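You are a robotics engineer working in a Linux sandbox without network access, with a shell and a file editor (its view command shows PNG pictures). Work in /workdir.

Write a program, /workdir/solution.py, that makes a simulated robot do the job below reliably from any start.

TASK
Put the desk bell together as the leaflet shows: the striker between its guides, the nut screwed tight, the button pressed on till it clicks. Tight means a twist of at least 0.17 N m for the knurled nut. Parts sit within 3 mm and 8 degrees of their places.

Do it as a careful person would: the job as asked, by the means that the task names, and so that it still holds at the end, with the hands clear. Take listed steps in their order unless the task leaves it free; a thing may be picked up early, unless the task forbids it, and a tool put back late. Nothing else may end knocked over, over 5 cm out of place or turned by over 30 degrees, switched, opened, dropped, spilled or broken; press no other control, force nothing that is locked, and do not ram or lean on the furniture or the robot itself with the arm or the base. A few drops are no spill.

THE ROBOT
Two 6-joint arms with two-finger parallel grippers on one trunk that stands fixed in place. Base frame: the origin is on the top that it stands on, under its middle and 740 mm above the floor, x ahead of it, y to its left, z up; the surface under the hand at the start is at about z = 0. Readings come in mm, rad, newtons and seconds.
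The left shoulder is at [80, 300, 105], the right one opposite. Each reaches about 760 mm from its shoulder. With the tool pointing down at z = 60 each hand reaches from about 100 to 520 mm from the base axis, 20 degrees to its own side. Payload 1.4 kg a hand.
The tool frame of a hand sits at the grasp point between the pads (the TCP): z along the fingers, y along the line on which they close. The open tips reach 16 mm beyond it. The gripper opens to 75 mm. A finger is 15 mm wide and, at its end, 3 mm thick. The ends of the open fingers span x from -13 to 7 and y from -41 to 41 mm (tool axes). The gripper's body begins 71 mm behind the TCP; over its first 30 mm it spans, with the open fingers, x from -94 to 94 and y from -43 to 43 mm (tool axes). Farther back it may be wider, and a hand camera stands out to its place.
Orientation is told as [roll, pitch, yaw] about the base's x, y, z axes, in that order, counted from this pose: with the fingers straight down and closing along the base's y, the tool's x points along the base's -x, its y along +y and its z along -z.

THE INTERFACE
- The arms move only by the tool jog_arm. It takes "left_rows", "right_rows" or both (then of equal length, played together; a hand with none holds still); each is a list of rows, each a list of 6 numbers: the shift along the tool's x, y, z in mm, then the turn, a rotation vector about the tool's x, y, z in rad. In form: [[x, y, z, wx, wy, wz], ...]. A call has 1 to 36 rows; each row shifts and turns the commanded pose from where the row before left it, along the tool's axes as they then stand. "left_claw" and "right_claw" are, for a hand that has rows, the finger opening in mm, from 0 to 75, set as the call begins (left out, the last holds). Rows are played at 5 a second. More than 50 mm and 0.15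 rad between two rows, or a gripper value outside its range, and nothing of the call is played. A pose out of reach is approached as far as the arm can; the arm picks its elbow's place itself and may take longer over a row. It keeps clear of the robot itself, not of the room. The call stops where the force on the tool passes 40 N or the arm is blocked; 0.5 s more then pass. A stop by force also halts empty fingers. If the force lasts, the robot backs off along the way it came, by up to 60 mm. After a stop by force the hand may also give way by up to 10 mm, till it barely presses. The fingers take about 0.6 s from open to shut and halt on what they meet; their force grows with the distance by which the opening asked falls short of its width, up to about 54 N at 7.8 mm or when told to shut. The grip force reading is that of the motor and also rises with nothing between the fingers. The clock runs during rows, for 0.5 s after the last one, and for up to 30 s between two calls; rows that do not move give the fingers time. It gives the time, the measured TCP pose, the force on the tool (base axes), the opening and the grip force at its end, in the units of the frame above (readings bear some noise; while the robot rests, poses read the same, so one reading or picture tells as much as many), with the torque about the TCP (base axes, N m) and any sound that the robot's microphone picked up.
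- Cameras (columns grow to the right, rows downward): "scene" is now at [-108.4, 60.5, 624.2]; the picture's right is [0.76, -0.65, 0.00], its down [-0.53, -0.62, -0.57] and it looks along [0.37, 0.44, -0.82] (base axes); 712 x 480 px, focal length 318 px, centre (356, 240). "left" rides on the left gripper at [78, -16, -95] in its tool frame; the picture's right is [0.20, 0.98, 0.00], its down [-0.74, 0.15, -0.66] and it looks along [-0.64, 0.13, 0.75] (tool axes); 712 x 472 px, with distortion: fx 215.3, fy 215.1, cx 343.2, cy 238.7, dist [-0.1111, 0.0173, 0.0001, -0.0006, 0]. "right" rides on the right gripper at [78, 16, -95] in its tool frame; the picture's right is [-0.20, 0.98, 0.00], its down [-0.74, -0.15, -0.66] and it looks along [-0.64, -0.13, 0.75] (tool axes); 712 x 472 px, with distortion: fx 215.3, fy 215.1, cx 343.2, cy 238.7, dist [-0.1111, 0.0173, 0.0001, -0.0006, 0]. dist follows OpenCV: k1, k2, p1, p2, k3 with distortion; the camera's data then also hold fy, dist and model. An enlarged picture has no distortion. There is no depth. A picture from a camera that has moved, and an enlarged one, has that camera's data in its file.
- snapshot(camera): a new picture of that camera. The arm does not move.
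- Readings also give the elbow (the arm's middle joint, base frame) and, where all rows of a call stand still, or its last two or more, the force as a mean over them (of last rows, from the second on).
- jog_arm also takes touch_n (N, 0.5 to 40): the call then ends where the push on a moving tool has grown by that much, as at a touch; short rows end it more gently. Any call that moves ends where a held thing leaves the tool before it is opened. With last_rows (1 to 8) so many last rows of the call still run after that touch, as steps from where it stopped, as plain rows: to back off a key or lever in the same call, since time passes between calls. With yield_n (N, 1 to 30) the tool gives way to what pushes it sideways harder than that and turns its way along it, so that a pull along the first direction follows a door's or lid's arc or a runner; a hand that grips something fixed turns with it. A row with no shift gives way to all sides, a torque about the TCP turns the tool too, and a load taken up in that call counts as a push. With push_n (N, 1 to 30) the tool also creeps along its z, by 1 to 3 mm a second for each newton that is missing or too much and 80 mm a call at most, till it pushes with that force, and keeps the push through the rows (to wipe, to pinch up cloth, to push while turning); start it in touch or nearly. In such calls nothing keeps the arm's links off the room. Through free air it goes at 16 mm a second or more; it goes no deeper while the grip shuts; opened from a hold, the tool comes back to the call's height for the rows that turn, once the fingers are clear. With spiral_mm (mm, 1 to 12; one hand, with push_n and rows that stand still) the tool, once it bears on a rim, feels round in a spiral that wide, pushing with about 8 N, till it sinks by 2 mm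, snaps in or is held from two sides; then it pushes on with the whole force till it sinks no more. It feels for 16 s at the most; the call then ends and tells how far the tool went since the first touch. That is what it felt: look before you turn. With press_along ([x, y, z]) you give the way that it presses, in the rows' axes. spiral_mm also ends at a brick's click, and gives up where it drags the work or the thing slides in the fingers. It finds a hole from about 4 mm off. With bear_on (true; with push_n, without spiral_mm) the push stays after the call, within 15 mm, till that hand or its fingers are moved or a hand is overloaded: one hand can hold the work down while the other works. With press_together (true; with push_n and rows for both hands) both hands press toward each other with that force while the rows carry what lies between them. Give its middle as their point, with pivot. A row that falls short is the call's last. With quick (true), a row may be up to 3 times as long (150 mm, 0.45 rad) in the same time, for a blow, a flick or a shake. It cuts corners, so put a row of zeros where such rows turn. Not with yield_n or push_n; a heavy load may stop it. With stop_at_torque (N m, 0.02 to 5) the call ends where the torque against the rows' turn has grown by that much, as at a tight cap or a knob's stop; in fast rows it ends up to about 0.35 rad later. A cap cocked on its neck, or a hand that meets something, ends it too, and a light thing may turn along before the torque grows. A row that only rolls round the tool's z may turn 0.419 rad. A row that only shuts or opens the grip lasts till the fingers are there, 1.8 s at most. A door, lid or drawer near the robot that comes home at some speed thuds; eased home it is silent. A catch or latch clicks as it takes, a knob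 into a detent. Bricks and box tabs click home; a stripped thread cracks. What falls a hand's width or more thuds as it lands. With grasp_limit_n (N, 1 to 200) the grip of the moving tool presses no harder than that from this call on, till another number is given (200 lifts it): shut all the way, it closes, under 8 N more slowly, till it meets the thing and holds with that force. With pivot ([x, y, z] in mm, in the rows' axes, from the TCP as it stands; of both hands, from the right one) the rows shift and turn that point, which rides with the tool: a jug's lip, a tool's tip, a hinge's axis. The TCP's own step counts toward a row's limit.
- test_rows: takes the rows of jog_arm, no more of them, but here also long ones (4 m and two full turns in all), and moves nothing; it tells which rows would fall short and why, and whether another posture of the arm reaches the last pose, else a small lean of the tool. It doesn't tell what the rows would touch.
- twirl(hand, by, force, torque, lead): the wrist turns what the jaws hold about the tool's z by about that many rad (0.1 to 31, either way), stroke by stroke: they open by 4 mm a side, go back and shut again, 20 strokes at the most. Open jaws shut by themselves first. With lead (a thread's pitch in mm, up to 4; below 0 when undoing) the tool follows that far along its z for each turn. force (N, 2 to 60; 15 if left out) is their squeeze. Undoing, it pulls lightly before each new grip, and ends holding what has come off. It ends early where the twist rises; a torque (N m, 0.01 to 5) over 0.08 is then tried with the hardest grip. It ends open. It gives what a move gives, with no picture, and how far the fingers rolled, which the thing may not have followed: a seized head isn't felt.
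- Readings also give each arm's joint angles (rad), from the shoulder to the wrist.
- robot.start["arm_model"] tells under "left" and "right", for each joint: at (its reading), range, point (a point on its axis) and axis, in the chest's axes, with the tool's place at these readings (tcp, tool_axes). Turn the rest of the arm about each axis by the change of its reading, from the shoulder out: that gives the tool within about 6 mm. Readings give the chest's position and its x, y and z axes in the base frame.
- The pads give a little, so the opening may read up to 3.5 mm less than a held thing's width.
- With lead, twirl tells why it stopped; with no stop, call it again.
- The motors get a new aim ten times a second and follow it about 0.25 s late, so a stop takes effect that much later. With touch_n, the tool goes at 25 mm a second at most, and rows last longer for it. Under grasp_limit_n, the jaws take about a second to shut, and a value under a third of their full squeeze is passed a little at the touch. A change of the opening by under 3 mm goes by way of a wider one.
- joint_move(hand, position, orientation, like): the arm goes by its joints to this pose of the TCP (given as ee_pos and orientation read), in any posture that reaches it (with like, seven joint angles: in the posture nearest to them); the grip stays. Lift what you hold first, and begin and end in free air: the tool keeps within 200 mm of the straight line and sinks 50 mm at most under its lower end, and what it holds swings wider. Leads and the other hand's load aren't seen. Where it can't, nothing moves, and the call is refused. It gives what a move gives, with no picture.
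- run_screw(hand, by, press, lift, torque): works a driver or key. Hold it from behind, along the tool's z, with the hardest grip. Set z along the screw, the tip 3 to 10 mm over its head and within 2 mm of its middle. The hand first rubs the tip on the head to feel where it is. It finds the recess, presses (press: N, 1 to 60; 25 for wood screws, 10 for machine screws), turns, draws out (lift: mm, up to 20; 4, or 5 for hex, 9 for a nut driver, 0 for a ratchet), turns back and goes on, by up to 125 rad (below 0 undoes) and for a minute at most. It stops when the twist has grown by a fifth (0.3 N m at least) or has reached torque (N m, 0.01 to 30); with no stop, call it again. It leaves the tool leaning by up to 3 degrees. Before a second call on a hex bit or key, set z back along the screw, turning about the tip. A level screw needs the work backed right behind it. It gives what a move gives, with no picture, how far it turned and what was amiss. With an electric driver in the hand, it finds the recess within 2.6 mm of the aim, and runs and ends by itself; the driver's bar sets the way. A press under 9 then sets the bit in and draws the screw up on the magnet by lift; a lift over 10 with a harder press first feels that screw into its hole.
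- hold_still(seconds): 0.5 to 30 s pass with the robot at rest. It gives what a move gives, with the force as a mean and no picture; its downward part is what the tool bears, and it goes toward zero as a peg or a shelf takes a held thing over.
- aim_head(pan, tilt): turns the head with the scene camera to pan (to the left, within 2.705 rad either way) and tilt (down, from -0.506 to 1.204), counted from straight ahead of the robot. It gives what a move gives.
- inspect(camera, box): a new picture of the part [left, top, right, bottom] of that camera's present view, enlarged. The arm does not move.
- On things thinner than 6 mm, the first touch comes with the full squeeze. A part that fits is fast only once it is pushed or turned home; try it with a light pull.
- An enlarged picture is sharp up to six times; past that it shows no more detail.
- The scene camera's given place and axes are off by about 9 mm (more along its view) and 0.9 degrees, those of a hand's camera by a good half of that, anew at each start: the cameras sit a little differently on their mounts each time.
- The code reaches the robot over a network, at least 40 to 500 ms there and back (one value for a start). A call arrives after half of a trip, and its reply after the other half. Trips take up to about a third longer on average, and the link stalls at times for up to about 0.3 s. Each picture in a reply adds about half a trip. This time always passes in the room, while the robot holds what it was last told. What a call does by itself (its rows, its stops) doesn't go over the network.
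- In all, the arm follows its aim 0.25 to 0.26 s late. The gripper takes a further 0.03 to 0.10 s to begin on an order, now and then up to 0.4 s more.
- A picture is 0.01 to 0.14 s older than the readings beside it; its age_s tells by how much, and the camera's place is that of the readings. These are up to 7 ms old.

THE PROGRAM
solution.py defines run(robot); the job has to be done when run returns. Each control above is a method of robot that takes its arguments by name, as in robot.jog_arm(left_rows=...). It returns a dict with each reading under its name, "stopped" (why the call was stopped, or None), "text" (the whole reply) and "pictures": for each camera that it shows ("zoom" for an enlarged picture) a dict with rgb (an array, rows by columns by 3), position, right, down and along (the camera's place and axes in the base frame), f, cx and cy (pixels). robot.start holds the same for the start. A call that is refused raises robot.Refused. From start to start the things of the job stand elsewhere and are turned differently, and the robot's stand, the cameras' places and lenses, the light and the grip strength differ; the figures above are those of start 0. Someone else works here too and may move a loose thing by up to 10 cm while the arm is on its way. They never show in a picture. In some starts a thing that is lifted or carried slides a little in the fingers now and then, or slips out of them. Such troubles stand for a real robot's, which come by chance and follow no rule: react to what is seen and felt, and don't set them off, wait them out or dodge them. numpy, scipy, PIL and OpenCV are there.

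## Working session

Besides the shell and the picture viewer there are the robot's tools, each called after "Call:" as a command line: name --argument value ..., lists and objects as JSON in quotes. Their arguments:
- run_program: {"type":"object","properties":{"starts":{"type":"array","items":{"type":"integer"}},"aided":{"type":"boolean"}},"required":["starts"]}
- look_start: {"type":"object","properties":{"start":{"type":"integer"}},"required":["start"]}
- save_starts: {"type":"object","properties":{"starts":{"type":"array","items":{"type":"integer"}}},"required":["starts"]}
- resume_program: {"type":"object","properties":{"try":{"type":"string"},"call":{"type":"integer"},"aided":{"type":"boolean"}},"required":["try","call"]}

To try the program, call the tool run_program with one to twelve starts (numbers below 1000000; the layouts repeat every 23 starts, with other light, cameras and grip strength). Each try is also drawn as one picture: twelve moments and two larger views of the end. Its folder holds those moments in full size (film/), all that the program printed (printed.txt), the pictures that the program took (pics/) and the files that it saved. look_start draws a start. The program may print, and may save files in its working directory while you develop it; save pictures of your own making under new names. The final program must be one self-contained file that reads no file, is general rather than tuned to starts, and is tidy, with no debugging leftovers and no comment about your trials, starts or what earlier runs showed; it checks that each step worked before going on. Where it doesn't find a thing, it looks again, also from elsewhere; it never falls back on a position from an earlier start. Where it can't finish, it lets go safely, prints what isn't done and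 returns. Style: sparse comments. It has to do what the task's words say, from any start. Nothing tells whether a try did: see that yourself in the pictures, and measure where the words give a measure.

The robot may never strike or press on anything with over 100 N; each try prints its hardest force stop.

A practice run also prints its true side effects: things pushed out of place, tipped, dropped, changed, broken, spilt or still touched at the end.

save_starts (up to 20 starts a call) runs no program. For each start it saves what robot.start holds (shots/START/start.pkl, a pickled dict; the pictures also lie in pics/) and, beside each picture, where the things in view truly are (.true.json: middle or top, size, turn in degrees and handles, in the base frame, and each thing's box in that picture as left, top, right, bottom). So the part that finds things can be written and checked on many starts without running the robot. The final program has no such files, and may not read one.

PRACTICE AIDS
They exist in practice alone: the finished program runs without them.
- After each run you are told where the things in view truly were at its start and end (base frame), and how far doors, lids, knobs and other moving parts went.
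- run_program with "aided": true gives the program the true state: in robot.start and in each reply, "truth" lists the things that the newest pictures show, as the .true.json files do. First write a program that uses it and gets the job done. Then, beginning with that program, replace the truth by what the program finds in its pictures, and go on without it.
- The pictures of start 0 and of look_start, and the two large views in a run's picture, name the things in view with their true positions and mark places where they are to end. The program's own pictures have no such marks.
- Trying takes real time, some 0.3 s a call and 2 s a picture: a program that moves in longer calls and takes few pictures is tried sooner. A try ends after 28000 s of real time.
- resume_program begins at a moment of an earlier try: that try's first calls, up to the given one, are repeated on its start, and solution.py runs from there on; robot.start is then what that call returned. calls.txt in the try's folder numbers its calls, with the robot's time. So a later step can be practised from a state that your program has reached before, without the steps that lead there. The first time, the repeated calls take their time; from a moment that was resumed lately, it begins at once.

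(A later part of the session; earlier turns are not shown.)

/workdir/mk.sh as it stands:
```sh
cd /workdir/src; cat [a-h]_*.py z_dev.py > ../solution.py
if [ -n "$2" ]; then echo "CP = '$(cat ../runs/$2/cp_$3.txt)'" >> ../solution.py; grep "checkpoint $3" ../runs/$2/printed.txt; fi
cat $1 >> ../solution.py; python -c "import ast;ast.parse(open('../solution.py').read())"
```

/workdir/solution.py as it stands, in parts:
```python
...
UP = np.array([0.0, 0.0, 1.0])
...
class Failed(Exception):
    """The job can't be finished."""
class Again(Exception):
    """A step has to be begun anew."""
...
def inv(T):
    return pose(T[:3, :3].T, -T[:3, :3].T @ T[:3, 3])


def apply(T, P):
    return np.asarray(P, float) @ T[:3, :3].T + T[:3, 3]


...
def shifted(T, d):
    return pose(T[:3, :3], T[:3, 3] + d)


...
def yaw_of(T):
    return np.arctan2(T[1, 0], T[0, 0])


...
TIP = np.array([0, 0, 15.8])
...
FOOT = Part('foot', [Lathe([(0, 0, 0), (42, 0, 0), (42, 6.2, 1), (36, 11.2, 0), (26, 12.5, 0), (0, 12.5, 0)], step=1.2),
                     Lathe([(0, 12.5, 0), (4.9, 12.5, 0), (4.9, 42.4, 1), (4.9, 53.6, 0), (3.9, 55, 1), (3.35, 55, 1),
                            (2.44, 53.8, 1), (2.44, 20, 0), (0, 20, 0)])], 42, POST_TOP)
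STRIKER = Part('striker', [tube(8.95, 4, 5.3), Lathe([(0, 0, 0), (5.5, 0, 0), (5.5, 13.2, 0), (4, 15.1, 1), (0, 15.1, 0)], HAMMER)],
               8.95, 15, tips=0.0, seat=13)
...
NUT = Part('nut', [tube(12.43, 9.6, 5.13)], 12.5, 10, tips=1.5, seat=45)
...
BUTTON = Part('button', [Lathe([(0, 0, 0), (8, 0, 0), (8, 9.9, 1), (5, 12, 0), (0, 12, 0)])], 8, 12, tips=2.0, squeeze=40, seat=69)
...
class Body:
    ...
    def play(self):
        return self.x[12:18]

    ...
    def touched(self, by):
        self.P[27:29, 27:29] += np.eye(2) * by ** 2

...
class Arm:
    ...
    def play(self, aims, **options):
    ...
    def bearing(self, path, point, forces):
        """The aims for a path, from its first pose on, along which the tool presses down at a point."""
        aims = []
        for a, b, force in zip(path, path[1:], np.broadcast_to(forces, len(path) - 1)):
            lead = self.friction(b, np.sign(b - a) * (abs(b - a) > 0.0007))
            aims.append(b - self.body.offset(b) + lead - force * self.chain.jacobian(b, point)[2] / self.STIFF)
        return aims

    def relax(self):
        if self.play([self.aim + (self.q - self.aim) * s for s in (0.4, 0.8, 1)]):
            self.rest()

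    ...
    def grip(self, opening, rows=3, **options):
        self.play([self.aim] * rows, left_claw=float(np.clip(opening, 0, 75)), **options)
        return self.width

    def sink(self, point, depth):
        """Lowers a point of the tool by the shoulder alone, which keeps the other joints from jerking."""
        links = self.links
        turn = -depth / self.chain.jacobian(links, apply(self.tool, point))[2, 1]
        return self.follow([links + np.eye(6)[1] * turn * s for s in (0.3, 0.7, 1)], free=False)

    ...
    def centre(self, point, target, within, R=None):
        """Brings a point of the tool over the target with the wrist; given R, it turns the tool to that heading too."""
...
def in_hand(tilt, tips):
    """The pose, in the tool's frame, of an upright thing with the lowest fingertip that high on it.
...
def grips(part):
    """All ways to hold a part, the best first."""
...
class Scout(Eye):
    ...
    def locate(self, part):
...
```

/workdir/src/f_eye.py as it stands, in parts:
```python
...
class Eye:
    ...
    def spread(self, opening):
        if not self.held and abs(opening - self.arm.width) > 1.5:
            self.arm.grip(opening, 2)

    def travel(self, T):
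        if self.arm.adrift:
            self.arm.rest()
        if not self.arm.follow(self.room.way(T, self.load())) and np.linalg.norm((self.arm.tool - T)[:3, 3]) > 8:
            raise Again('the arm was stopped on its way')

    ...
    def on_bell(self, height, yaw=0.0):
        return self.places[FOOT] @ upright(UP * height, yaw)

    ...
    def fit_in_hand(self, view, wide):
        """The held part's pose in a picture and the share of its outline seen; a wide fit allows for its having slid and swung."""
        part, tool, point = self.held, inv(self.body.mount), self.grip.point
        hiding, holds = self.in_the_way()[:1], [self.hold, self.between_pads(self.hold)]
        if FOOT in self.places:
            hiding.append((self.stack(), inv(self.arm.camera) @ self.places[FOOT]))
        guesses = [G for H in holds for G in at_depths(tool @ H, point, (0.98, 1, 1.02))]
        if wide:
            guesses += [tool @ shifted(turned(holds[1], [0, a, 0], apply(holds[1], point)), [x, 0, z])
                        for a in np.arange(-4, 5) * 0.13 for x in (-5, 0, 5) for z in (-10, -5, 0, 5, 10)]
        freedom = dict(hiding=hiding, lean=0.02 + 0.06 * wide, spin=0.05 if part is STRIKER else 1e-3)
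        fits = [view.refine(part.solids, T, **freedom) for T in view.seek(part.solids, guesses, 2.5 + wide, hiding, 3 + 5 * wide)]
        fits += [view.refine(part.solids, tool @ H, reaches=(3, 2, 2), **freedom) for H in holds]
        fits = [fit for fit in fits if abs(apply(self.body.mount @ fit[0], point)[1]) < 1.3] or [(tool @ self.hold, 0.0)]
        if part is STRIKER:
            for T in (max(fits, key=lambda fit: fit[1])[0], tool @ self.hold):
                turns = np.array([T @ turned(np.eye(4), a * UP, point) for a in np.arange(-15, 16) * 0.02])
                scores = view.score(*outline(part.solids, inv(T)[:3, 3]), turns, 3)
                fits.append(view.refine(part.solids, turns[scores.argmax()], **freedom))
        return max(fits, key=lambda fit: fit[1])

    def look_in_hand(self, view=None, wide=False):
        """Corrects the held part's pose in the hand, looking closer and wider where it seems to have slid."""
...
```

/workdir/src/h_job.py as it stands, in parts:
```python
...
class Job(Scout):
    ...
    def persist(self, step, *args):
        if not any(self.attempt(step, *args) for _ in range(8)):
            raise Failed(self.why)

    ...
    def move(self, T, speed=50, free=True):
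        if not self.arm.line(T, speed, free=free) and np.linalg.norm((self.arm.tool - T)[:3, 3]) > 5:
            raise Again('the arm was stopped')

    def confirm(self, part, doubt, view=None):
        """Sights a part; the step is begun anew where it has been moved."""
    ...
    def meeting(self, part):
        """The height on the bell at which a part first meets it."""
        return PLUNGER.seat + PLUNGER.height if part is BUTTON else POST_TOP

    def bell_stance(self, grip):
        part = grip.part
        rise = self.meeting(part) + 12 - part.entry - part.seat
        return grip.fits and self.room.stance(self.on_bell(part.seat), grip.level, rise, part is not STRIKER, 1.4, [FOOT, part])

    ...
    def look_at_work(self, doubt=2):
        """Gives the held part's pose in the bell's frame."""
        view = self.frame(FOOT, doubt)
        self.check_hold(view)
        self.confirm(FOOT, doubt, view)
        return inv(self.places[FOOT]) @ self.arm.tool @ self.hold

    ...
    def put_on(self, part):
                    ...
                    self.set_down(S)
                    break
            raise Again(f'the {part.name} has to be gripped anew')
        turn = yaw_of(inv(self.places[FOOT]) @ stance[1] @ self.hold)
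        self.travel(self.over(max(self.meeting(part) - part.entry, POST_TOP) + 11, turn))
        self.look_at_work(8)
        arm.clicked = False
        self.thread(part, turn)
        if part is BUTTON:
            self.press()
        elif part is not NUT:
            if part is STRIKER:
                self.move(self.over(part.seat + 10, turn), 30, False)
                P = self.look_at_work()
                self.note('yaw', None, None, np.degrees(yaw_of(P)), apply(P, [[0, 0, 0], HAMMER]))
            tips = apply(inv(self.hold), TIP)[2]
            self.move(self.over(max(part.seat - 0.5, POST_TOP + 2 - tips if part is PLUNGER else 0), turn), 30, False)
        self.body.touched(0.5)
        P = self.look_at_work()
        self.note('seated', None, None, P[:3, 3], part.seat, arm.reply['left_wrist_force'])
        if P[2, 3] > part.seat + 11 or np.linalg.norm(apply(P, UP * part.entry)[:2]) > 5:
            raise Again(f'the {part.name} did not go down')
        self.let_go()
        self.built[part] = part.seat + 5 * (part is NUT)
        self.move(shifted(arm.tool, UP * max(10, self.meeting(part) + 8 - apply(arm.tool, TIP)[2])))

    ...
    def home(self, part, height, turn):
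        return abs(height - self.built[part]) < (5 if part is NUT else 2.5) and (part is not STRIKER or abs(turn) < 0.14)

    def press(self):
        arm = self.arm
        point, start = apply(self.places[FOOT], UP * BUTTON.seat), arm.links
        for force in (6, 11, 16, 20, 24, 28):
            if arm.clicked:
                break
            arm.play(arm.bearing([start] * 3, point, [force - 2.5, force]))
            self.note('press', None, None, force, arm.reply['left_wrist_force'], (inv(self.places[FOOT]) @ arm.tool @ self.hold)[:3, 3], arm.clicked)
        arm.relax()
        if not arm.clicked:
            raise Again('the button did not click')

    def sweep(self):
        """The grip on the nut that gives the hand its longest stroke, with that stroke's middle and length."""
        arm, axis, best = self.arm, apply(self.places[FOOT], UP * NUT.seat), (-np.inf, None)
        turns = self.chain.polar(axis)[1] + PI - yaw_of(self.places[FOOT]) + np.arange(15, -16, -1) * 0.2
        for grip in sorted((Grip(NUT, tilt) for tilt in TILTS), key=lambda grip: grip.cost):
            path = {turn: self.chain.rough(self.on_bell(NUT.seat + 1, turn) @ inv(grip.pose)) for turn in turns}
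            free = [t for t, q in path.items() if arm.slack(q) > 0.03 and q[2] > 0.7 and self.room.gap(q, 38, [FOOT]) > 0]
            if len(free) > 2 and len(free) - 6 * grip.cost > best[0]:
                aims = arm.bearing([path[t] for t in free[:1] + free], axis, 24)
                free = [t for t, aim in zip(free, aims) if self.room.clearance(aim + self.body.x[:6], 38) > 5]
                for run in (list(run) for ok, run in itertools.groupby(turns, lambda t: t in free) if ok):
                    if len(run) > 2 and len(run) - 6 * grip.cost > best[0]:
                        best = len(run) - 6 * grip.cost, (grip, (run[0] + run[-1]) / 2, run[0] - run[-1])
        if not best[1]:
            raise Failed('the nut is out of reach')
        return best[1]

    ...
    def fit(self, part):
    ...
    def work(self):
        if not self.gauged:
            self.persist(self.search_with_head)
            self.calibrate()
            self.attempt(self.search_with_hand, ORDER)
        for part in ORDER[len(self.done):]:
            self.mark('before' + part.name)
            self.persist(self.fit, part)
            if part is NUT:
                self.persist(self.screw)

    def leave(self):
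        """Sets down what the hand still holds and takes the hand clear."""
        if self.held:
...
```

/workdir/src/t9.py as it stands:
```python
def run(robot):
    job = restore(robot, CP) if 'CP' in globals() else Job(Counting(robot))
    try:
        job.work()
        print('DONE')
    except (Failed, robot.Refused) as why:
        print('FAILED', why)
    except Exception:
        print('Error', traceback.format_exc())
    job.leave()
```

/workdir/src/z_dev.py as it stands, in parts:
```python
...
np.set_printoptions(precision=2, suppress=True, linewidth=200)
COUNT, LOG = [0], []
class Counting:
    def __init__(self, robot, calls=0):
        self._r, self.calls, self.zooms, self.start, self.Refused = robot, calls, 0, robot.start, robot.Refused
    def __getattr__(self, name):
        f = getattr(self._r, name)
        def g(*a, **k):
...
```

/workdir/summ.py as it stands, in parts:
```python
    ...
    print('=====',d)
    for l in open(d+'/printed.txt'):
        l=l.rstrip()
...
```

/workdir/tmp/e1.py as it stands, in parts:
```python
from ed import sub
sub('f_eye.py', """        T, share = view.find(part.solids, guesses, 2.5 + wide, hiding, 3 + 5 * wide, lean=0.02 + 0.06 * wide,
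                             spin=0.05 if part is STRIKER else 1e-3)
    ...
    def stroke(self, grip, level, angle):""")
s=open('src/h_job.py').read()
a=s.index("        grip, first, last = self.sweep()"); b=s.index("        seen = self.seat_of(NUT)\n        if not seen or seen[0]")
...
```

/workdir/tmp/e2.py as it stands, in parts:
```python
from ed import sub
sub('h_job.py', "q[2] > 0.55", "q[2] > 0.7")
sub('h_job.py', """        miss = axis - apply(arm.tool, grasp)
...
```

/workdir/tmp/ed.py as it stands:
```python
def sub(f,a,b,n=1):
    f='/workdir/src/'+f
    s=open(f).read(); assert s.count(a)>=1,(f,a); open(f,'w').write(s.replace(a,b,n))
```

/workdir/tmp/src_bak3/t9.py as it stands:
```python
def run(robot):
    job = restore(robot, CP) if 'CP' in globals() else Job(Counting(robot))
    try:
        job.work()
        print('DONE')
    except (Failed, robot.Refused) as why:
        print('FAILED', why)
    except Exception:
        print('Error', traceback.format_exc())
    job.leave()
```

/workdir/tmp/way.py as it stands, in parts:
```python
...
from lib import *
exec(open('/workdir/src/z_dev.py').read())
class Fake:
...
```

```bash
cd /workdir && cat > tmp/e3.py <<'E'
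from ed import sub
sub('f_eye.py',"""        return max(fits, key=lambda fit: fit[1])

""","""        was = apply(tool @ self.hold, point)
        return max(fits, key=lambda fit: fit[1] - 0.008 * min(np.linalg.norm(apply(fit[0], point) - was), 10))

""")
sub('h_job.py',"""        if part is BUTTON:
            self.press()
""","""        if part is BUTTON:
            self.press(HELD)
""")
sub('h_job.py',"""        self.body.touched(0.5)
        P = self.look_at_work()
        self.note('seated', None, None, P[:3, 3], part.seat, arm.reply['left_wrist_force'])
        if P[2, 3] > part.seat + 11 or np.linalg.norm(apply(P, UP * part.entry)[:2]) > 5:
            raise Again(f'the {part.name} did not go down')
""","""        self.body.touched(0.5)
        if not (part is BUTTON and arm.clicked):
            entry = apply(self.look_at_work(), UP * part.entry)
            self.note('seated', None, None, entry, part.seat + part.entry, arm.reply['left_wrist_force'])
            if entry[2] > min(part.seat + part.entry + 11, self.meeting(part) - 2) or np.linalg.norm(entry[:2]) > 5:
                raise Again(f'the {part.name} did not go down')
""")
sub('h_job.py',"""        return abs(height - self.built[part]) < (5 if part is NUT else 2.5) and (part is not STRIKER or abs(turn) < 0.14)
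""","""        return abs(height - self.built[part]) < (5 if part in (NUT, BUTTON) else 2.5) and (part is not STRIKER or abs(turn) < 0.14)
""")
s=open('src/h_job.py').read()
a=s.index("    def press(self):"); b=s.index("    def sweep(self):")
s=s[:a]+'''    def press(self, forces):
        """Presses down on the bell's axis, harder and harder, until it clicks."""
        arm = self.arm
        point, start = apply(self.places[FOOT], UP * BUTTON.seat), arm.links
        for force in forces:
            if not arm.clicked:
                arm.play(arm.bearing([start] * 3, point, [force - 2.5, force]))
                self.note('press', None, None, force, arm.reply['left_wrist_force'], apply(inv(self.places[FOOT]) @ arm.tool, TIP), arm.clicked)
        arm.relax()

    def press_home(self):
        """Presses the button with the shut fingertips."""
        arm, top = self.arm, BUTTON.seat + BUTTON.height
        self.locate(FOOT)
        plans = ((in_hand(grip.tilt, 0), self.bell_stance(grip)) for grip in grips(BUTTON))
        tips, stance = next((plan for plan in plans if plan[1]), (None, None))
        if not stance:
            raise Failed('the button is out of reach')
        turn = yaw_of(inv(self.places[FOOT]) @ stance[1] @ tips)
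        self.spread(3)
        self.travel(self.on_bell(top + 22, turn) @ inv(tips))
        self.confirm(FOOT, 8)
        self.move(self.on_bell(top + 9, turn) @ inv(tips), 30)
        self.confirm(FOOT, 3)
        arm.centre(tips[:3, 3], apply(self.places[FOOT], UP * top), 0.8)
        arm.sink(tips[:3, 3], (arm.tool @ tips)[2, 3] - top - 1)
        self.press((6, 11, 16, 20, 24))
        self.body.touched(0.5)
        self.move(shifted(arm.tool, UP * 15))
        if not arm.clicked:
            raise Again('the button did not click')

'''+s[b:]
s=s.replace("""                self.persist(self.screw)
""","""                self.persist(self.screw)
        if not self.arm.clicked:
            self.persist(self.press_home)
""")
s=s.replace("self.press(HELD)","self.press((6, 11, 16))")
open('src/h_job.py','w').write(s)
E
./py tmp/e3.py; sh mk.sh t9.py 052_start240 beforebutton; sed -i 's/self.press((6, 11, 16))/self.press((3,))/' solution.py
```

```text
checkpoint beforebutton after call 510
```

Call:
resume_program --try "052_start240" --call 510

```text
start 240: the program ran to its end; ended at 761 s after 90 calls; force stops 0; side effects: none; picture: runs/053_start240/film.png
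truly, at the start (base frame, mm): bell foot middle [235.0, 174.0, 28.0], turned -118.0 degrees; bell striker middle [172.0, 316.0, 8.0], turned -123.0 degrees; bell spacer middle [140.0, 221.0, 11.0], turned 76.0 degrees; fibre washer middle [412.0, 274.0, 16.0], turned -108.0 degrees; bell gong middle [170.0, 70.0, 14.0], turned -14.0 degrees; bell plunger middle [442.0, 368.0, 36.0], turned -108.0 degrees; knurled nut middle [80.0, 136.0, 5.0], turned 11.0 degrees; bell button middle [23.0, 166.0, 6.0], turned -121.0 degrees; bell parts board middle [427.0, 321.0, 13.0], turned -108.0 degrees; bell leaflet middle [445.0, 30.0, 133.0], turned -123.0 degrees
truly, at the end (base frame, mm): bell foot middle [161.0, 168.0, 28.0], turned -131.0 degrees; fibre washer middle [161.0, 168.0, 41.0], turned 65.0 degrees; bell gong middle [161.0, 167.0, 31.0], turned 79.0 degrees; bell plunger middle [161.0, 168.0, 48.0], turned -115.0 degrees; knurled nut middle [161.0, 168.0, 50.0], turned -98.0 degrees; bell button middle [160.0, 169.0, 75.0], turned 20.0 degrees; bell leaflet middle [445.0, 30.0, 133.0], turned -123.0 degrees; bell parts board middle [428.0, 322.0, 13.0], turned -109.0 degrees
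693.1 [7] button 0.675 True [ 38.92 162.98   0.04] 101.250 moved [-0.01 -0.   -0.01] sur 0.298 scale 0.997
 693.1 before [ 0.59 -2.92 -2.21]
 695.5 shut 15.000 33.400
 695.5 [8] held button 0.403 d [-0.47  3.2  -0.96] [11.65  0.08 -0.01] y -0.019 scale 0.990
 695.5 [9] held button wide 0.684 d [-0.41  3.   -0.89] [ 0.6  0.4 -0. ] y 0.164 scale 0.991
 698.8 [10] held button 0.829 d [-0.03  0.07 -0.07] [0.13 0.04 0.  ] y 0.111 scale 0.999
 706.6 [11] held button 0.577 d [-0.02 -0.25 -0.84] [0.01 0.12 0.  ] y 0.506 scale 0.994
 706.6 [12] held button 0.543 d [ 0.04 -0.21 -0.58] [0.15 0.37 0.  ] y 0.419 scale 0.996
 706.6 [13] held button wide 0.894 d [ 0.26 -0.01 -0.04] [ 3.33 -0.67 -0.  ] y 0.128 scale 1.000
 706.6 [14] foot 0.770 True [179.26 167.97   0.01] -120.082 moved [-0.14  0.2   0.09] sur 0.852 scale 1.000
 710.8 [15] held button 0.918 d [ 0.01  0.01 -0.01] [ 0.14 -0.24  0.  ] y 0.124 scale 1.000
 710.8 [16] foot 0.721 True [179.32 168.17   0.01] -120.082 moved [0.06 0.2  0.  ] sur 1.596 scale 1.000
 710.8 aside [ 0.06 -0.94] gap 6.350 lean [0.16 0.13]
 719.7 centred [0.15 0.06]
 719.7 [17] held button 0.900 d [ 0.02 -0.01  0.01] [ 0.1  -0.05  0.  ] y 0.131 scale 1.000
 719.7 [18] foot 0.715 True [179.16 168.05   0.01] -120.082 moved [-0.16 -0.11 -0.  ] sur 9.111 scale 1.000
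 719.7 aside [-0.18 -0.19] gap 6.714 lean [-0.07  0.32]
 721.5 [19] held button 0.793 d [-0.1   0.03 -0.43] [-0.01 -0.06  0.  ] y 0.159 scale 0.997
 721.5 [20] foot 0.756 True [179.62 168.14   0.  ] -120.082 moved [ 0.46  0.09 -0.01] sur 2.240 scale 0.999
 721.5 entered [-0.28 -1.21 -4.6 ] [-0.7, -0.9, -0.3]
 723.2 press 3 [0.5, -0.2, -0.6] [ 0.55 -0.08 77.76] False
 725.2 [21] held button 0.789 d [-0.09 -0.   -0.28] [ 0.02  0.   -0.  ] y 0.167 scale 0.998
 725.2 [22] foot 0.743 True [179.49 167.89  -0.  ] -120.082 moved [-0.13 -0.25 -0.01] sur 0.592 scale 1.000
 725.2 seated [-0.71 -1.38 70.  ] 69.000 [-0.4, 0.0, 0.1]
 729.0 [23] foot 0.809 True [179.5  168.03  -0.  ] -120.082 moved [0.01 0.14 0.  ] sur 2.350 scale 1.000
 729.0 [24] on bell button 0.842 [ 0.17 -0.8  72.9 ] [-1.06 -0.91 68.34] [ 1.16 -0.48  0.  ]
 744.6 [25] foot 0.691 True [179.87 168.02   0.  ] -120.082 moved [ 0.37 -0.01  0.01] sur 1.466 scale 1.001
 747.1 [26] foot 0.703 True [179.78 167.99   0.02] -120.082 moved [-0.09 -0.03  0.02] sur 1.263 scale 1.000
 751.2 press 6 [-0.3, -0.4, 2.8] [-0.17  0.7  82.9 ] False
 752.2 SOUND/STOP jog_arm snap None
 752.2 press 11 [0.1, 0.1, 7.4] [ 0.56  0.55 81.28] True
DONE
```

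```bash
cd /workdir && python - <<'E'
s=open('src/z_dev.py').read()
s=s.replace("COUNT, LOG = [0], []\n","COUNT, LOG = [0], []\n_print = print\ndef print(*a):\n    with open('log.txt', 'a') as f: _print(*a, file=f)\n    if str(a[0]).startswith(('DONE', 'FAILED', 'Error')): _print(*a)\n")
open('src/z_dev.py','w').write(s)
s=open('summ.py').read()
s=s.replace("open(d+'/printed.txt')","open((glob.glob(d+'/log.txt')+[d+'/printed.txt'])[0])").replace("|sweep|","|TEXT|press [12][^1]|").replace("m=re.search(r'\\] (?:held |on bell )?","m=re.search(r'\\d\\] (?:held |on bell )?").replace("\\w+ (?:wide )?(0","[a-z]+ (?:wide )?(0").replace("l[:150]","l[:130]")
open('summ.py','w').write(s)
E
sed -i 's#../runs/$2/printed.txt#../runs/$2/*.txt -h#' mk.sh; cat mk.sh summ.py; sh mk.sh t9.py
```

```text
cd /workdir/src; cat [a-h]_*.py z_dev.py > ../solution.py
if [ -n "$2" ]; then echo "CP = '$(cat ../runs/$2/cp_$3.txt)'" >> ../solution.py; grep "checkpoint $3" ../runs/$2/*.txt -h; fi
cat $1 >> ../solution.py; python -c "import ast;ast.parse(open('../solution.py').read())"
import sys,glob,re
for d in sorted(glob.glob(f'runs/{sys.argv[1]}*'),key=lambda d:(d.split('_')[0],int(d.split('start')[1]))):
    if len(sys.argv)>2 and d.split('start')[1] not in sys.argv[2:]: continue
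    print('=====',d)
    for l in open((glob.glob(d+'/log.txt')+[d+'/printed.txt'])[0]):
        l=l.rstrip()
        m=re.search(r'\d\] (?:held |on bell )?[a-z]+ (?:wide )?(0\.\d+)',l)
        if (re.search(r'AGAIN|SOUND|FAILED|DONE|lost|Error|Traceback|TEXT|press [12][^1]|False \[.*sur|wide|found left|not done',l) and 'snap None' not in l) or (m and float(m.group(1))<0.48): print(l[:130])
```

Call:
run_program --starts '[233,236,237,241,242,243,245,249,250,251,261,267]'

```text
start 233: the program ran to its end; ended at 862 s after 522 calls; force stops 0; side effects: none; picture: runs/054_start233/film.png
truly, at the start (base frame, mm): bell foot middle [350.0, 391.0, 28.0], turned -56.0 degrees; bell striker middle [315.0, 533.0, 8.0], turned -163.0 degrees; bell spacer middle [429.0, 475.0, 11.0], turned 80.0 degrees; fibre washer middle [512.0, 432.0, 16.0], turned -124.0 degrees; bell gong middle [239.0, 451.0, 14.0], turned 44.0 degrees; knurled nut middle [269.0, 256.0, 5.0], turned -170.0 degrees; bell button middle [171.0, 179.0, 6.0], turned 106.0 degrees; bell parts board middle [540.0, 473.0, 13.0], turned -124.0 degrees
truly, at the end (base frame, mm): bell foot middle [349.0, 390.0, 28.0], turned -59.0 degrees; bell gong middle [348.0, 391.0, 31.0], turned -107.0 degrees; bell plunger middle [349.0, 390.0, 48.0], turned -55.0 degrees; knurled nut middle [349.0, 390.0, 50.0], turned 107.0 degrees; bell button middle [349.0, 390.0, 75.0], turned 129.0 degrees; bell leaflet middle [587.0, 264.0, 133.0], turned -129.0 degrees; bell parts board middle [540.0, 473.0, 13.0], turned -124.0 degrees
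DONE

start 236: the program ran to its end; ended at 665 s after 510 calls; force stops 0; side effects: none; picture: runs/054_start236/film.png
truly, at the start (base frame, mm): bell foot middle [262.0, 364.0, 28.0], turned 149.0 degrees; bell striker middle [441.0, 408.0, 8.0], turned 125.0 degrees; bell spacer middle [336.0, 428.0, 11.0], turned -52.0 degrees; fibre washer middle [478.0, 504.0, 16.0], turned -102.0 degrees; bell gong middle [416.0, 307.0, 14.0], turned 150.0 degrees; bell plunger middle [500.0, 601.0, 36.0], turned -102.0 degrees; knurled nut middle [300.0, 237.0, 5.0], turned -137.0 degrees; bell button middle [154.0, 204.0, 6.0], turned -72.0 degrees; bell leaflet middle [553.0, 121.0, 133.0], turned -132.0 degrees; bell parts board middle [488.0, 553.0, 13.0], turned -102.0 degrees
truly, at the end (base frame, mm): bell foot middle [261.0, 364.0, 28.0], turned 147.0 degrees; bell striker middle [256.0, 369.0, 20.0], turned 145.0 degrees; bell spacer middle [261.0, 364.0, 28.0], turned -156.0 degrees; fibre washer middle [262.0, 364.0, 41.0], turned 137.0 degrees; bell gong middle [262.0, 364.0, 31.0], turned 40.0 degrees; bell plunger middle [261.0, 364.0, 48.0], turned 170.0 degrees; knurled nut middle [261.0, 364.0, 50.0], turned 122.0 degrees; bell button middle [262.0, 364.0, 75.0], turned -159.0 degrees; bell parts board middle [489.0, 553.0, 13.0], turned -103.0 degrees; bell leaflet middle [553.0, 121.0, 133.0], turned -132.0 degrees
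DONE

start 237: the program ran to its end; ended at 797 s after 494 calls; force stops 0; side effects: none; picture: runs/054_start237/film.png
truly, at the start (base frame, mm): bell foot middle [290.0, 346.0, 28.0], turned -85.0 degrees; bell striker middle [271.0, 460.0, 8.0], turned 160.0 degrees; bell spacer middle [484.0, 540.0, 11.0], turned -20.0 degrees; fibre washer middle [441.0, 347.0, 16.0], turned -118.0 degrees; bell gong middle [238.0, 207.0, 14.0], turned 8.0 degrees; bell plunger middle [488.0, 434.0, 36.0], turned -118.0 degrees; knurled nut middle [171.0, 108.0, 5.0], turned -104.0 degrees; bell button middle [162.0, 189.0, 6.0], turned -135.0 degrees; bell parts board middle [464.0, 391.0, 13.0], turned -118.0 degrees; bell leaflet middle [490.0, 101.0, 133.0], turned -125.0 degrees
truly, at the end (base frame, mm): bell foot middle [289.0, 345.0, 28.0], turned -87.0 degrees; bell striker middle [290.0, 338.0, 20.0], turned -88.0 degrees; bell spacer middle [289.0, 345.0, 28.0], turned -132.0 degrees; fibre washer middle [289.0, 345.0, 41.0], turned 137.0 degrees; bell gong middle [289.0, 345.0, 31.0], turned 141.0 degrees; bell plunger middle [289.0, 345.0, 48.0], turned 146.0 degrees; knurled nut middle [289.0, 345.0, 50.0], turned 42.0 degrees; bell button middle [289.0, 345.0, 75.0], turned -129.0 degrees; bell parts board middle [466.0, 392.0, 13.0], turned -118.0 degrees; bell leaflet middle [490.0, 101.0, 133.0], turned -125.0 degrees
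DONE

start 241: the program ran to its end; ended at 900 s after 631 calls; force stops 0; side effects: none; picture: runs/054_start241/film.png
truly, at the start (base frame, mm): bell foot middle [421.0, 333.0, 28.0], turned -166.0 degrees; bell striker middle [278.0, 403.0, 8.0], turned -177.0 degrees; bell spacer middle [422.0, 522.0, 11.0], turned -174.0 degrees; fibre washer middle [528.0, 430.0, 16.0], turned -168.0 degrees; bell gong middle [289.0, 193.0, 14.0], turned 55.0 degrees; bell plunger middle [625.0, 449.0, 36.0], turned -168.0 degrees; knurled nut middle [212.0, 389.0, 5.0], turned -33.0 degrees; bell button middle [166.0, 196.0, 6.0], turned -71.0 degrees; bell leaflet middle [470.0, 96.0, 133.0], turned -129.0 degrees; bell parts board middle [577.0, 440.0, 13.0], turned -168.0 degrees
truly, at the end (base frame, mm): bell foot middle [420.0, 332.0, 28.0], turned -168.0 degrees; bell striker middle [413.0, 331.0, 20.0], turned -172.0 degrees; bell spacer middle [420.0, 332.0, 28.0], turned -173.0 degrees; bell gong middle [420.0, 332.0, 31.0], turned 131.0 degrees; bell plunger middle [420.0, 332.0, 48.0], turned 116.0 degrees; knurled nut middle [420.0, 332.0, 50.0], turned -1.0 degrees; bell button middle [420.0, 332.0, 75.0], turned 111.0 degrees; bell leaflet middle [470.0, 96.0, 133.0], turned -129.0 degrees; bell parts board middle [575.0, 439.0, 13.0], turned -168.0 degrees
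DONE

start 242: the program ran to its end; ended at 825 s after 576 calls; force stops 0; side effects: none; picture: runs/054_start242/film.png
truly, at the start (base frame, mm): bell foot middle [285.0, 145.0, 28.0], turned 62.0 degrees; bell striker middle [249.0, 495.0, 8.0], turned 167.0 degrees; bell spacer middle [583.0, 450.0, 11.0], turned 129.0 degrees; fibre washer middle [384.0, 399.0, 16.0], turned -129.0 degrees; bell gong middle [259.0, 322.0, 14.0], turned 5.0 degrees; bell plunger middle [447.0, 476.0, 36.0], turned -129.0 degrees; knurled nut middle [151.0, 196.0, 5.0], turned -159.0 degrees; bell button middle [101.0, 123.0, 6.0], turned 105.0 degrees; bell parts board middle [416.0, 438.0, 13.0], turned -129.0 degrees; bell leaflet middle [485.0, 40.0, 133.0], turned -139.0 degrees
truly, at the end (base frame, mm): bell foot middle [285.0, 145.0, 28.0], turned 59.0 degrees; bell striker middle [289.0, 151.0, 20.0], turned 59.0 degrees; bell gong middle [285.0, 145.0, 31.0], turned -137.0 degrees; bell plunger middle [285.0, 145.0, 48.0], turned 90.0 degrees; knurled nut middle [285.0, 145.0, 50.0], turned 66.0 degrees; bell button middle [285.0, 145.0, 75.0], turned 43.0 degrees; bell leaflet middle [485.0, 40.0, 133.0], turned -139.0 degrees; bell parts board middle [417.0, 438.0, 13.0], turned -129.0 degrees
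DONE

start 243: the program ran to its end; ended at 752 s after 517 calls; force stops 0; side effects: none; picture: runs/054_start243/film.png
truly, at the start (base frame, mm): bell foot middle [229.0, 451.0, 28.0], turned 60.0 degrees; bell striker middle [348.0, 485.0, 8.0], turned -7.0 degrees; bell spacer middle [418.0, 269.0, 11.0], turned -23.0 degrees; fibre washer middle [445.0, 533.0, 16.0], turned -103.0 degrees; bell gong middle [372.0, 354.0, 14.0], turned -14.0 degrees; bell plunger middle [468.0, 630.0, 36.0], turned -103.0 degrees; knurled nut middle [229.0, 332.0, 5.0], turned 110.0 degrees; bell button middle [190.0, 258.0, 6.0], turned 109.0 degrees; bell parts board middle [456.0, 582.0, 13.0], turned -103.0 degrees
truly, at the end (base frame, mm): bell foot middle [228.0, 449.0, 28.0], turned 57.0 degrees; bell striker middle [232.0, 456.0, 20.0], turned 56.0 degrees; bell spacer middle [227.0, 449.0, 28.0], turned 106.0 degrees; fibre washer middle [228.0, 450.0, 41.0], turned 29.0 degrees; bell gong middle [228.0, 450.0, 31.0], turned 97.0 degrees; bell plunger middle [228.0, 449.0, 48.0], turned -178.0 degrees; knurled nut middle [228.0, 449.0, 50.0], turned -165.0 degrees; bell button middle [228.0, 450.0, 75.0], turned -136.0 degrees; bell parts board middle [457.0, 584.0, 13.0], turned -103.0 degrees
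DONE

start 245: the program ran to its end; ended at 748 s after 588 calls; force stops 0; side effects: none; picture: runs/054_start245/film.png
truly, at the start (base frame, mm): bell foot middle [343.0, 260.0, 28.0], turned -42.0 degrees; bell striker middle [214.0, 327.0, 8.0], turned -77.0 degrees; bell spacer middle [321.0, 358.0, 11.0], turned 49.0 degrees; fibre washer middle [444.0, 340.0, 16.0], turned -118.0 degrees; bell gong middle [170.0, 142.0, 14.0], turned 120.0 degrees; bell plunger middle [492.0, 428.0, 36.0], turned -118.0 degrees; knurled nut middle [226.0, 255.0, 5.0], turned -114.0 degrees; bell button middle [70.0, 99.0, 6.0], turned 84.0 degrees; bell parts board middle [468.0, 384.0, 13.0], turned -118.0 degrees; bell leaflet middle [547.0, 172.0, 133.0], turned -131.0 degrees
truly, at the end (base frame, mm): bell foot middle [341.0, 259.0, 28.0], turned -44.0 degrees; bell spacer middle [341.0, 259.0, 28.0], turned 113.0 degrees; fibre washer middle [342.0, 259.0, 41.0], turned -42.0 degrees; bell gong middle [342.0, 259.0, 31.0], turned 67.0 degrees; bell plunger middle [341.0, 260.0, 48.0], turned -56.0 degrees; knurled nut middle [341.0, 259.0, 50.0], turned 19.0 degrees; bell button middle [341.0, 260.0, 75.0], turned -139.0 degrees; bell leaflet middle [547.0, 172.0, 133.0], turned -131.0 degrees; bell parts board middle [470.0, 384.0, 13.0], turned -120.0 degrees
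DONE

start 249: the program ran to its end; ended at 781 s after 516 calls; force stops 0; side effects: none; picture: runs/054_start249/film.png
truly, at the start (base frame, mm): bell foot middle [388.0, 360.0, 28.0], turned 60.0 degrees; bell striker middle [292.0, 490.0, 8.0], turned -35.0 degrees; bell spacer middle [202.0, 369.0, 11.0], turned 25.0 degrees; fibre washer middle [551.0, 398.0, 16.0], turned -137.0 degrees; bell gong middle [342.0, 260.0, 14.0], turned -44.0 degrees; bell plunger middle [625.0, 465.0, 36.0], turned -137.0 degrees; knurled nut middle [279.0, 387.0, 5.0], turned 124.0 degrees; bell button middle [123.0, 390.0, 6.0], turned -112.0 degrees
truly, at the end (base frame, mm): bell foot middle [388.0, 360.0, 28.0], turned 58.0 degrees; bell striker middle [392.0, 365.0, 20.0], turned 57.0 degrees; bell spacer middle [389.0, 359.0, 28.0], turned -98.0 degrees; bell gong middle [389.0, 360.0, 31.0], turned -102.0 degrees; knurled nut middle [388.0, 360.0, 50.0], turned -6.0 degrees; bell button middle [389.0, 359.0, 75.0], turned 173.0 degrees; bell parts board middle [587.0, 431.0, 13.0], turned -137.0 degrees; bell leaflet middle [618.0, 180.0, 133.0], turned -131.0 degrees
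DONE

start 250: the program ran to its end; ended at 762 s after 481 calls; force stops 0; side effects: none; picture: runs/054_start250/film.png
truly, at the start (base frame, mm): bell foot middle [273.0, 225.0, 28.0], turned -17.0 degrees; bell spacer middle [572.0, 474.0, 11.0], turned 84.0 degrees; fibre washer middle [398.0, 291.0, 16.0], turned -135.0 degrees; bell gong middle [250.0, 92.0, 14.0], turned -46.0 degrees; bell plunger middle [468.0, 361.0, 36.0], turned -135.0 degrees; knurled nut middle [116.0, 151.0, 5.0], turned -142.0 degrees; bell button middle [201.0, 153.0, 6.0], turned -126.0 degrees; bell parts board middle [433.0, 327.0, 13.0], turned -135.0 degrees; bell leaflet middle [520.0, 99.0, 133.0], turned -135.0 degrees
truly, at the end (base frame, mm): bell foot middle [272.0, 225.0, 28.0], turned -20.0 degrees; fibre washer middle [273.0, 225.0, 41.0], turned -76.0 degrees; bell gong middle [273.0, 225.0, 31.0], turned 104.0 degrees; bell plunger middle [272.0, 225.0, 48.0], turned 114.0 degrees; knurled nut middle [272.0, 225.0, 50.0], turned -57.0 degrees; bell button middle [272.0, 225.0, 75.0], turned -7.0 degrees; bell parts board middle [435.0, 327.0, 13.0], turned -136.0 degrees; bell leaflet middle [520.0, 99.0, 133.0], turned -135.0 degrees
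DONE

start 251: the program ran to its end; ended at 228 s after 244 calls; force stops 0; side effects: none; picture: runs/054_start251/film.png
truly, at the start (base frame, mm): bell foot middle [311.0, 268.0, 28.0], turned 136.0 degrees; bell striker middle [356.0, 585.0, 8.0], turned -26.0 degrees; bell spacer middle [264.0, 363.0, 11.0], turned -169.0 degrees; fibre washer middle [471.0, 441.0, 16.0], turned -143.0 degrees; bell gong middle [330.0, 452.0, 14.0], turned 163.0 degrees; bell plunger middle [551.0, 501.0, 36.0], turned -143.0 degrees; knurled nut middle [355.0, 347.0, 5.0], turned 81.0 degrees; bell button middle [195.0, 292.0, 6.0], turned -112.0 degrees; bell parts board middle [511.0, 471.0, 13.0], turned -143.0 degrees
truly, at the end (base frame, mm): bell foot middle [264.0, 240.0, 28.0], turned 135.0 degrees; bell striker middle [243.0, 298.0, 8.0], turned 176.0 degrees; bell spacer middle [264.0, 363.0, 11.0], turned -169.0 degrees; fibre washer middle [471.0, 441.0, 16.0], turned -143.0 degrees; bell gong middle [330.0, 452.0, 14.0], turned 163.0 degrees; bell plunger middle [551.0, 501.0, 36.0], turned -143.0 degrees; knurled nut middle [355.0, 347.0, 5.0], turned 81.0 degrees; bell button middle [195.0, 292.0, 6.0], turned -112.0 degrees; bell parts board middle [511.0, 471.0, 13.0], turned -143.0 degrees; bell leaflet middle [488.0, 156.0, 133.0], turned -128.0 degrees
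FAILED the striker is not to be found

start 261: the program ran to its end; ended at 674 s after 508 calls; force stops 0; side effects: none; picture: runs/054_start261/film.png
truly, at the start (base frame, mm): bell foot middle [221.0, 127.0, 28.0], turned 98.0 degrees; bell striker middle [299.0, 369.0, 8.0], turned 177.0 degrees; bell spacer middle [363.0, 449.0, 11.0], turned -25.0 degrees; fibre washer middle [310.0, 279.0, 16.0], turned -153.0 degrees; bell gong middle [148.0, 241.0, 14.0], turned 55.0 degrees; bell plunger middle [398.0, 325.0, 36.0], turned -153.0 degrees; knurled nut middle [115.0, 70.0, 5.0], turned 23.0 degrees; bell button middle [-8.0, 249.0, 6.0], turned -35.0 degrees; bell parts board middle [354.0, 302.0, 13.0], turned -153.0 degrees; bell leaflet middle [357.0, -45.0, 133.0], turned -147.0 degrees
truly, at the end (base frame, mm): bell foot middle [221.0, 128.0, 28.0], turned 95.0 degrees; bell striker middle [220.0, 136.0, 20.0], turned 94.0 degrees; bell spacer middle [220.0, 128.0, 28.0], turned 170.0 degrees; fibre washer middle [221.0, 128.0, 41.0], turned 66.0 degrees; bell gong middle [221.0, 128.0, 31.0], turned -102.0 degrees; bell plunger middle [221.0, 128.0, 48.0], turned 68.0 degrees; knurled nut middle [221.0, 128.0, 50.0], turned -56.0 degrees; bell button middle [221.0, 128.0, 75.0], turned -143.0 degrees; bell leaflet middle [357.0, -45.0, 133.0], turned -147.0 degrees; bell parts board middle [357.0, 303.0, 13.0], turned -153.0 degrees
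DONE

start 267: the program ran to its end; ended at 701 s after 522 calls; force stops 0; side effects: none; picture: runs/054_start267/film.png
truly, at the start (base frame, mm): bell foot middle [112.0, 118.0, 28.0], turned -159.0 degrees; bell striker middle [1.0, 240.0, 8.0], turned 149.0 degrees; bell spacer middle [103.0, 468.0, 11.0], turned 17.0 degrees; fibre washer middle [244.0, 266.0, 16.0], turned -74.0 degrees; bell gong middle [224.0, 23.0, 14.0], turned 39.0 degrees; bell plunger middle [217.0, 362.0, 36.0], turned -74.0 degrees; knurled nut middle [143.0, 23.0, 5.0], turned 119.0 degrees; bell button middle [101.0, -37.0, 6.0], turned 113.0 degrees; bell leaflet middle [436.0, 237.0, 133.0], turned -101.0 degrees; bell parts board middle [230.0, 315.0, 13.0], turned -74.0 degrees; printer hood middle [215.0, -550.0, 40.0], turned -90.0 degrees; ribbon cassette middle [95.0, -540.0, 14.0], turned -90.0 degrees
truly, at the end (base frame, mm): bell foot middle [113.0, 118.0, 28.0], turned -162.0 degrees; fibre washer middle [113.0, 118.0, 41.0], turned 110.0 degrees; bell gong middle [113.0, 118.0, 31.0], turned -82.0 degrees; bell plunger middle [113.0, 118.0, 48.0], turned 88.0 degrees; knurled nut middle [113.0, 118.0, 50.0], turned -29.0 degrees; bell button middle [113.0, 118.0, 75.0], turned 33.0 degrees; printer hood middle [215.0, -550.0, 40.0], turned -90.0 degrees; bell parts board middle [232.0, 315.0, 13.0], turned -75.0 degrees; bell leaflet middle [436.0, 237.0, 133.0], turned -101.0 degrees
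DONE
```

```bash
cd /workdir; python summ.py 054; cut -c1-170 runs/054_start251/log.txt | tail -n +8
```

```text
===== runs/054_start233
 219.7 [50] washer 0.303 False [507.66 436.57  14.08] -157.500 moved [0. 0. 0.] sur 12.982 scale 0.966
DONE
===== runs/054_start236
 223.8 SOUND/STOP jog_arm None stopped in row 9 (left hand): the held thing left the tool; the commanded pose is now the measured 
 223.8 TEXT jog_arm ['stopped in row 9 (left hand): the held thing left the tool; the commanded pose is now the measured one']
 224.6 AGAIN the arm was stopped on its way
 224.6 lost gong 26.300 [399.53 314.14 104.4 ]
 224.6 found left gong 0.694 [434.23 307.32  -0.  ] -0.000
 281.3 [91] nut 0.058 False [308.24 234.39  -0.01] 168.750 moved [0. 0. 0.] sur 0.277 scale 0.961
 281.3 [92] nut 0.058 False [308.24 234.39  -0.01] 168.750 moved [0. 0. 0.] sur 0.277 scale 0.906
 281.3 AGAIN the nut is not where it was
 284.1 found left nut 0.745 [258.61 270.73   0.  ] 0.000
DONE
===== runs/054_start237
DONE
===== runs/054_start241
 108.2 SOUND/STOP jog_arm None stopped in row 9 (left hand): the held thing left the tool; the commanded pose is now the measured 
 108.2 TEXT jog_arm ['stopped in row 9 (left hand): the held thing left the tool; the commanded pose is now the measured one']
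 109.1 AGAIN the arm was stopped on its way
 109.1 lost striker 0.000 [386.46 353.82  98.57]
 109.1 found left striker 0.684 [356.08 377.37  -0.  ] 31.259
 157.1 AGAIN the striker has to be gripped anew
 349.5 [88] gong 0.418 True [288.9  189.56  -0.09] 0.000 moved [-0.6   9.98 -0.09] sur 12.679 scale 0.973
DONE
===== runs/054_start242
 178.8 SOUND/STOP jog_arm None stopped in row 8 (left hand): the held thing left the tool; the commanded pose is now the measured 
 178.8 TEXT jog_arm ['stopped in row 8 (left hand): the held thing left the tool; the commanded pose is now the measured one']
 179.7 AGAIN the arm was stopped on its way
 179.7 lost spacer 0.000 [570.55 423.18 115.41]
 179.7 found left spacer 0.789 [621.4  363.89   0.  ] 0.002
DONE
===== runs/054_start243
DONE
===== runs/054_start245
 119.6 [35] held striker wide 0.666 d [-0.35  0.09  0.29] [-0.69 -7.67 -7.16] y -0.055 scale 1.003
 251.3 SOUND/STOP jog_arm None stopped in row 8 (left hand): the held thing left the tool; the commanded pose is now the measured 
 251.3 TEXT jog_arm ['stopped in row 8 (left hand): the held thing left the tool; the commanded pose is now the measured one']
 252.1 AGAIN the arm was stopped on its way
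 252.1 lost gong 27.900 [212.67 160.27  97.69]
 252.1 found left gong 0.663 [164.63 133.28  -0.  ] -0.000
DONE
===== runs/054_start249
  84.7 found left button 0.893 [138.54 386.08  -0.  ] 0.000
 160.4 [31] foot 0.474 True [405.37 360.26   0.02] 60.501 moved [0.31 0.35 0.04] sur 6.201 scale 1.001
 666.6 [134] plunger 0.793 False [629.55 462.77   8.  ] 0.003 moved [0. 0. 0.] sur 124.357 scale 0.925
 669.9 [136] plunger 0.342 False [642.24 469.43   8.01] -168.747 moved [0. 0. 0.] sur 0.232 scale 1.033
DONE
===== runs/054_start250
 269.8 SOUND/STOP jog_arm None stopped in row 9 (left hand): the held thing left the tool; the commanded pose is now the measured 
 269.8 TEXT jog_arm ['stopped in row 9 (left hand): the held thing left the tool; the commanded pose is now the measured one']
 270.8 AGAIN the arm was stopped on its way
 270.8 lost gong 24.800 [255.04  99.87  97.49]
 270.8 found left gong 0.664 [253.02  69.56  -0.  ] 0.000
 279.7 [71] gong 0.458 True [254.    70.02  -0.05] 0.000 moved [ 0.98  0.45 -0.05] sur 3.937 scale 0.985
 683.1 [135] held plunger 0.462 d [-1.83 -0.44 -1.97] [ 0.14 -0.58  0.  ] y 0.337 scale 0.981
DONE
===== runs/054_start251
  50.8 [6] foot 0.099 False [318.44 274.39  -0.  ] 138.398 moved [0. 0. 0.] sur 2.186 scale 0.941
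  50.8 [7] foot 0.221 False [318.44 274.39  -0.  ] 138.398 moved [0. 0. 0.] sur 2.186 scale 0.899
  50.8 AGAIN the foot is not where it was
  50.8 found left foot 0.801 [272.79 246.31   0.  ] 0.000
 145.0 SOUND/STOP jog_arm None stopped in row 4 (left hand): the held thing left the tool; the commanded pose is now the measured 
 145.0 TEXT jog_arm ['stopped in row 4 (left hand): the held thing left the tool; the commanded pose is now the measured one']
 147.2 AGAIN the striker is not held as it was
 147.2 lost striker 0.000 [271.92 246.1   76.14]
FAILED the striker is not to be found
===== runs/054_start261
DONE
===== runs/054_start267
  77.9 found left spacer 0.731 [ 91.68 474.25  -0.  ] -0.001
 100.0 [12] striker 0.093 False [ -3.43 234.02   0.05] 148.728 moved [0. 0. 0.] sur 3.679 scale 1.014
 100.0 [13] striker 0.145 False [ -3.43 234.02   0.05] 148.728 moved [0. 0. 0.] sur 3.679 scale 0.962
 100.0 AGAIN the striker is not where it was
 102.8 found left striker 0.610 [-57.19 259.91   0.  ] 121.401
 690.4 press 16 [0.2, -0.9, 13.0] [ 0.23 -0.42 69.01] True
DONE
  14.3 found scene foot 0.723 [315.   280.09   0.  ] -0.002
  14.3 found scene spacer 0.717 [268.72 375.13  -0.  ] -0.000
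  14.3 found scene striker 0.648 [357.95 604.49   0.  ] -27.900
  42.7 [3] fingers 0.911 [-0.03  1.8  -1.35]
  42.7 [4] foot 0.775 True [316.51 273.65  -0.  ] 140.572 moved [ 1.51 -6.45 -0.  ] sur 3.034 scale 1.000
  47.0 [5] foot 0.682 True [318.44 274.39  -0.  ] 138.398 moved [ 1.93  0.75 -0.  ] sur 2.186 scale 1.000
  50.8 [6] foot 0.099 False [318.44 274.39  -0.  ] 138.398 moved [0. 0. 0.] sur 2.186 scale 0.941
  50.8 [7] foot 0.221 False [318.44 274.39  -0.  ] 138.398 moved [0. 0. 0.] sur 2.186 scale 0.899
  50.8 AGAIN the foot is not where it was
  50.8 found left foot 0.801 [272.79 246.31   0.  ] 0.000
  57.7 [8] foot 0.791 True [271.28 245.45   0.01] 138.125 moved [-1.52 -0.86  0.01] sur 0.942 scale 1.000
  62.8 [9] foot 0.781 True [270.5  245.86   0.02] 137.798 moved [-0.78  0.41  0.01] sur 4.499 scale 1.001
  67.4 [10] foot 0.749 True [270.25 246.43   0.02] 136.811 moved [-0.25  0.57 -0.  ] sur 2.409 scale 1.002
  70.8 [11] foot 0.738 True [270.26 246.3    0.02] 135.378 moved [ 0.02 -0.13  0.  ] sur 1.100 scale 1.001
  70.8 body 6 [ -0.31  -2.16 -15.01 -23.72  36.97 -65.89   0.     0.57   1.97   8.14   7.63   0.   416.24  29.36 104.51  79.87  82.78  29.04   0.03   0.33   0.65   0.95  
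checkpoint beforestriker after call 70
  79.8 [12] striker 0.647 True [351.12 599.05   0.01] -25.302 moved [-6.83  1.86  0.01] sur 0.168 scale 1.002
  79.8 grip striker 0 17.900 False [-0.9   0.64  1.41  1.09  1.57  1.4 ]
  86.1 [13] striker 0.769 True [352.09 599.31   0.01] -25.193 moved [0.97 0.26 0.  ] sur 2.010 scale 1.006
  88.5 [14] striker 0.747 True [352.2  599.38   0.01] -24.679 moved [0.11 0.07 0.  ] sur 0.929 scale 1.002
  90.7 [15] striker 0.711 True [352.07 599.51   0.01] -25.032 moved [-0.13  0.12  0.01] sur 2.962 scale 1.003
  90.7 miss [ 1.16  2.31 -0.14] -2.420
 100.9 [16] striker 0.718 True [352.3  599.5    0.01] -24.866 moved [ 0.24 -0.01  0.  ] sur 23.043 scale 1.004
 100.9 miss [ 0.36 -0.17 -0.28] -0.155
 100.9 before [ 0.43  0.01 -0.28]
 104.2 shut 17.100 16.300
 104.2 [17] held striker 0.740 d [ 0.33 -0.18  0.1 ] [0.6  0.96 0.24] y -0.097 scale 1.002
 106.8 [18] held striker 0.768 d [ 0.13 -0.01  0.21] [-0.38 -0.03 -0.34] y -0.120 scale 1.002
 119.3 [19] held striker 0.758 d [ 0.19 -0.07  0.31] [ 0.17 -0.08  0.41] y -0.112 scale 1.003
 119.3 [20] foot 0.835 True [270.97 246.37   0.05] 135.335 moved [0.71 0.07 0.04] sur 0.877 scale 1.002
 122.1 [21] held striker 0.754 d [ 0.09 -0.01  0.13] [ 0.01 -0.03 -0.03] y -0.110 scale 1.001
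 122.1 [22] foot 0.835 True [270.68 246.94   0.03] 135.305 moved [-0.29  0.56 -0.02] sur 5.650 scale 1.000
 122.1 aside [ 1.1  -0.54] gap 4.709 lean [ 0.05 -0.01]
 137.8 centred [-1.9   1.23]
 137.8 [23] held striker 0.761 d [-0.11  0.01 -0.09] [0.13 0.24 0.33] y -0.064 scale 0.999
 137.8 [24] foot 0.849 True [270.97 246.87   0.04] 135.258 moved [ 0.28 -0.06  0.01] sur 2.146 scale 1.000
 137.8 aside [-1.33  1.13] gap 4.633 lean [-0.61  0.57]
 145.0 SOUND/STOP jog_arm None stopped in row 4 (left hand): the held thing left the tool; the commanded pose is now the measured one
 145.0 TEXT jog_arm ['stopped in row 4 (left hand): the held thing left the tool; the commanded pose is now the measured one']
 147.2 centred [0.13 0.03]
 147.2 AGAIN the striker is not held as it was
 147.2 lost striker 0.000 [271.92 246.1   76.14]
 165.7 [25] leaflet 0.612 [490.29 169.91]
FAILED the striker is not to be found
```

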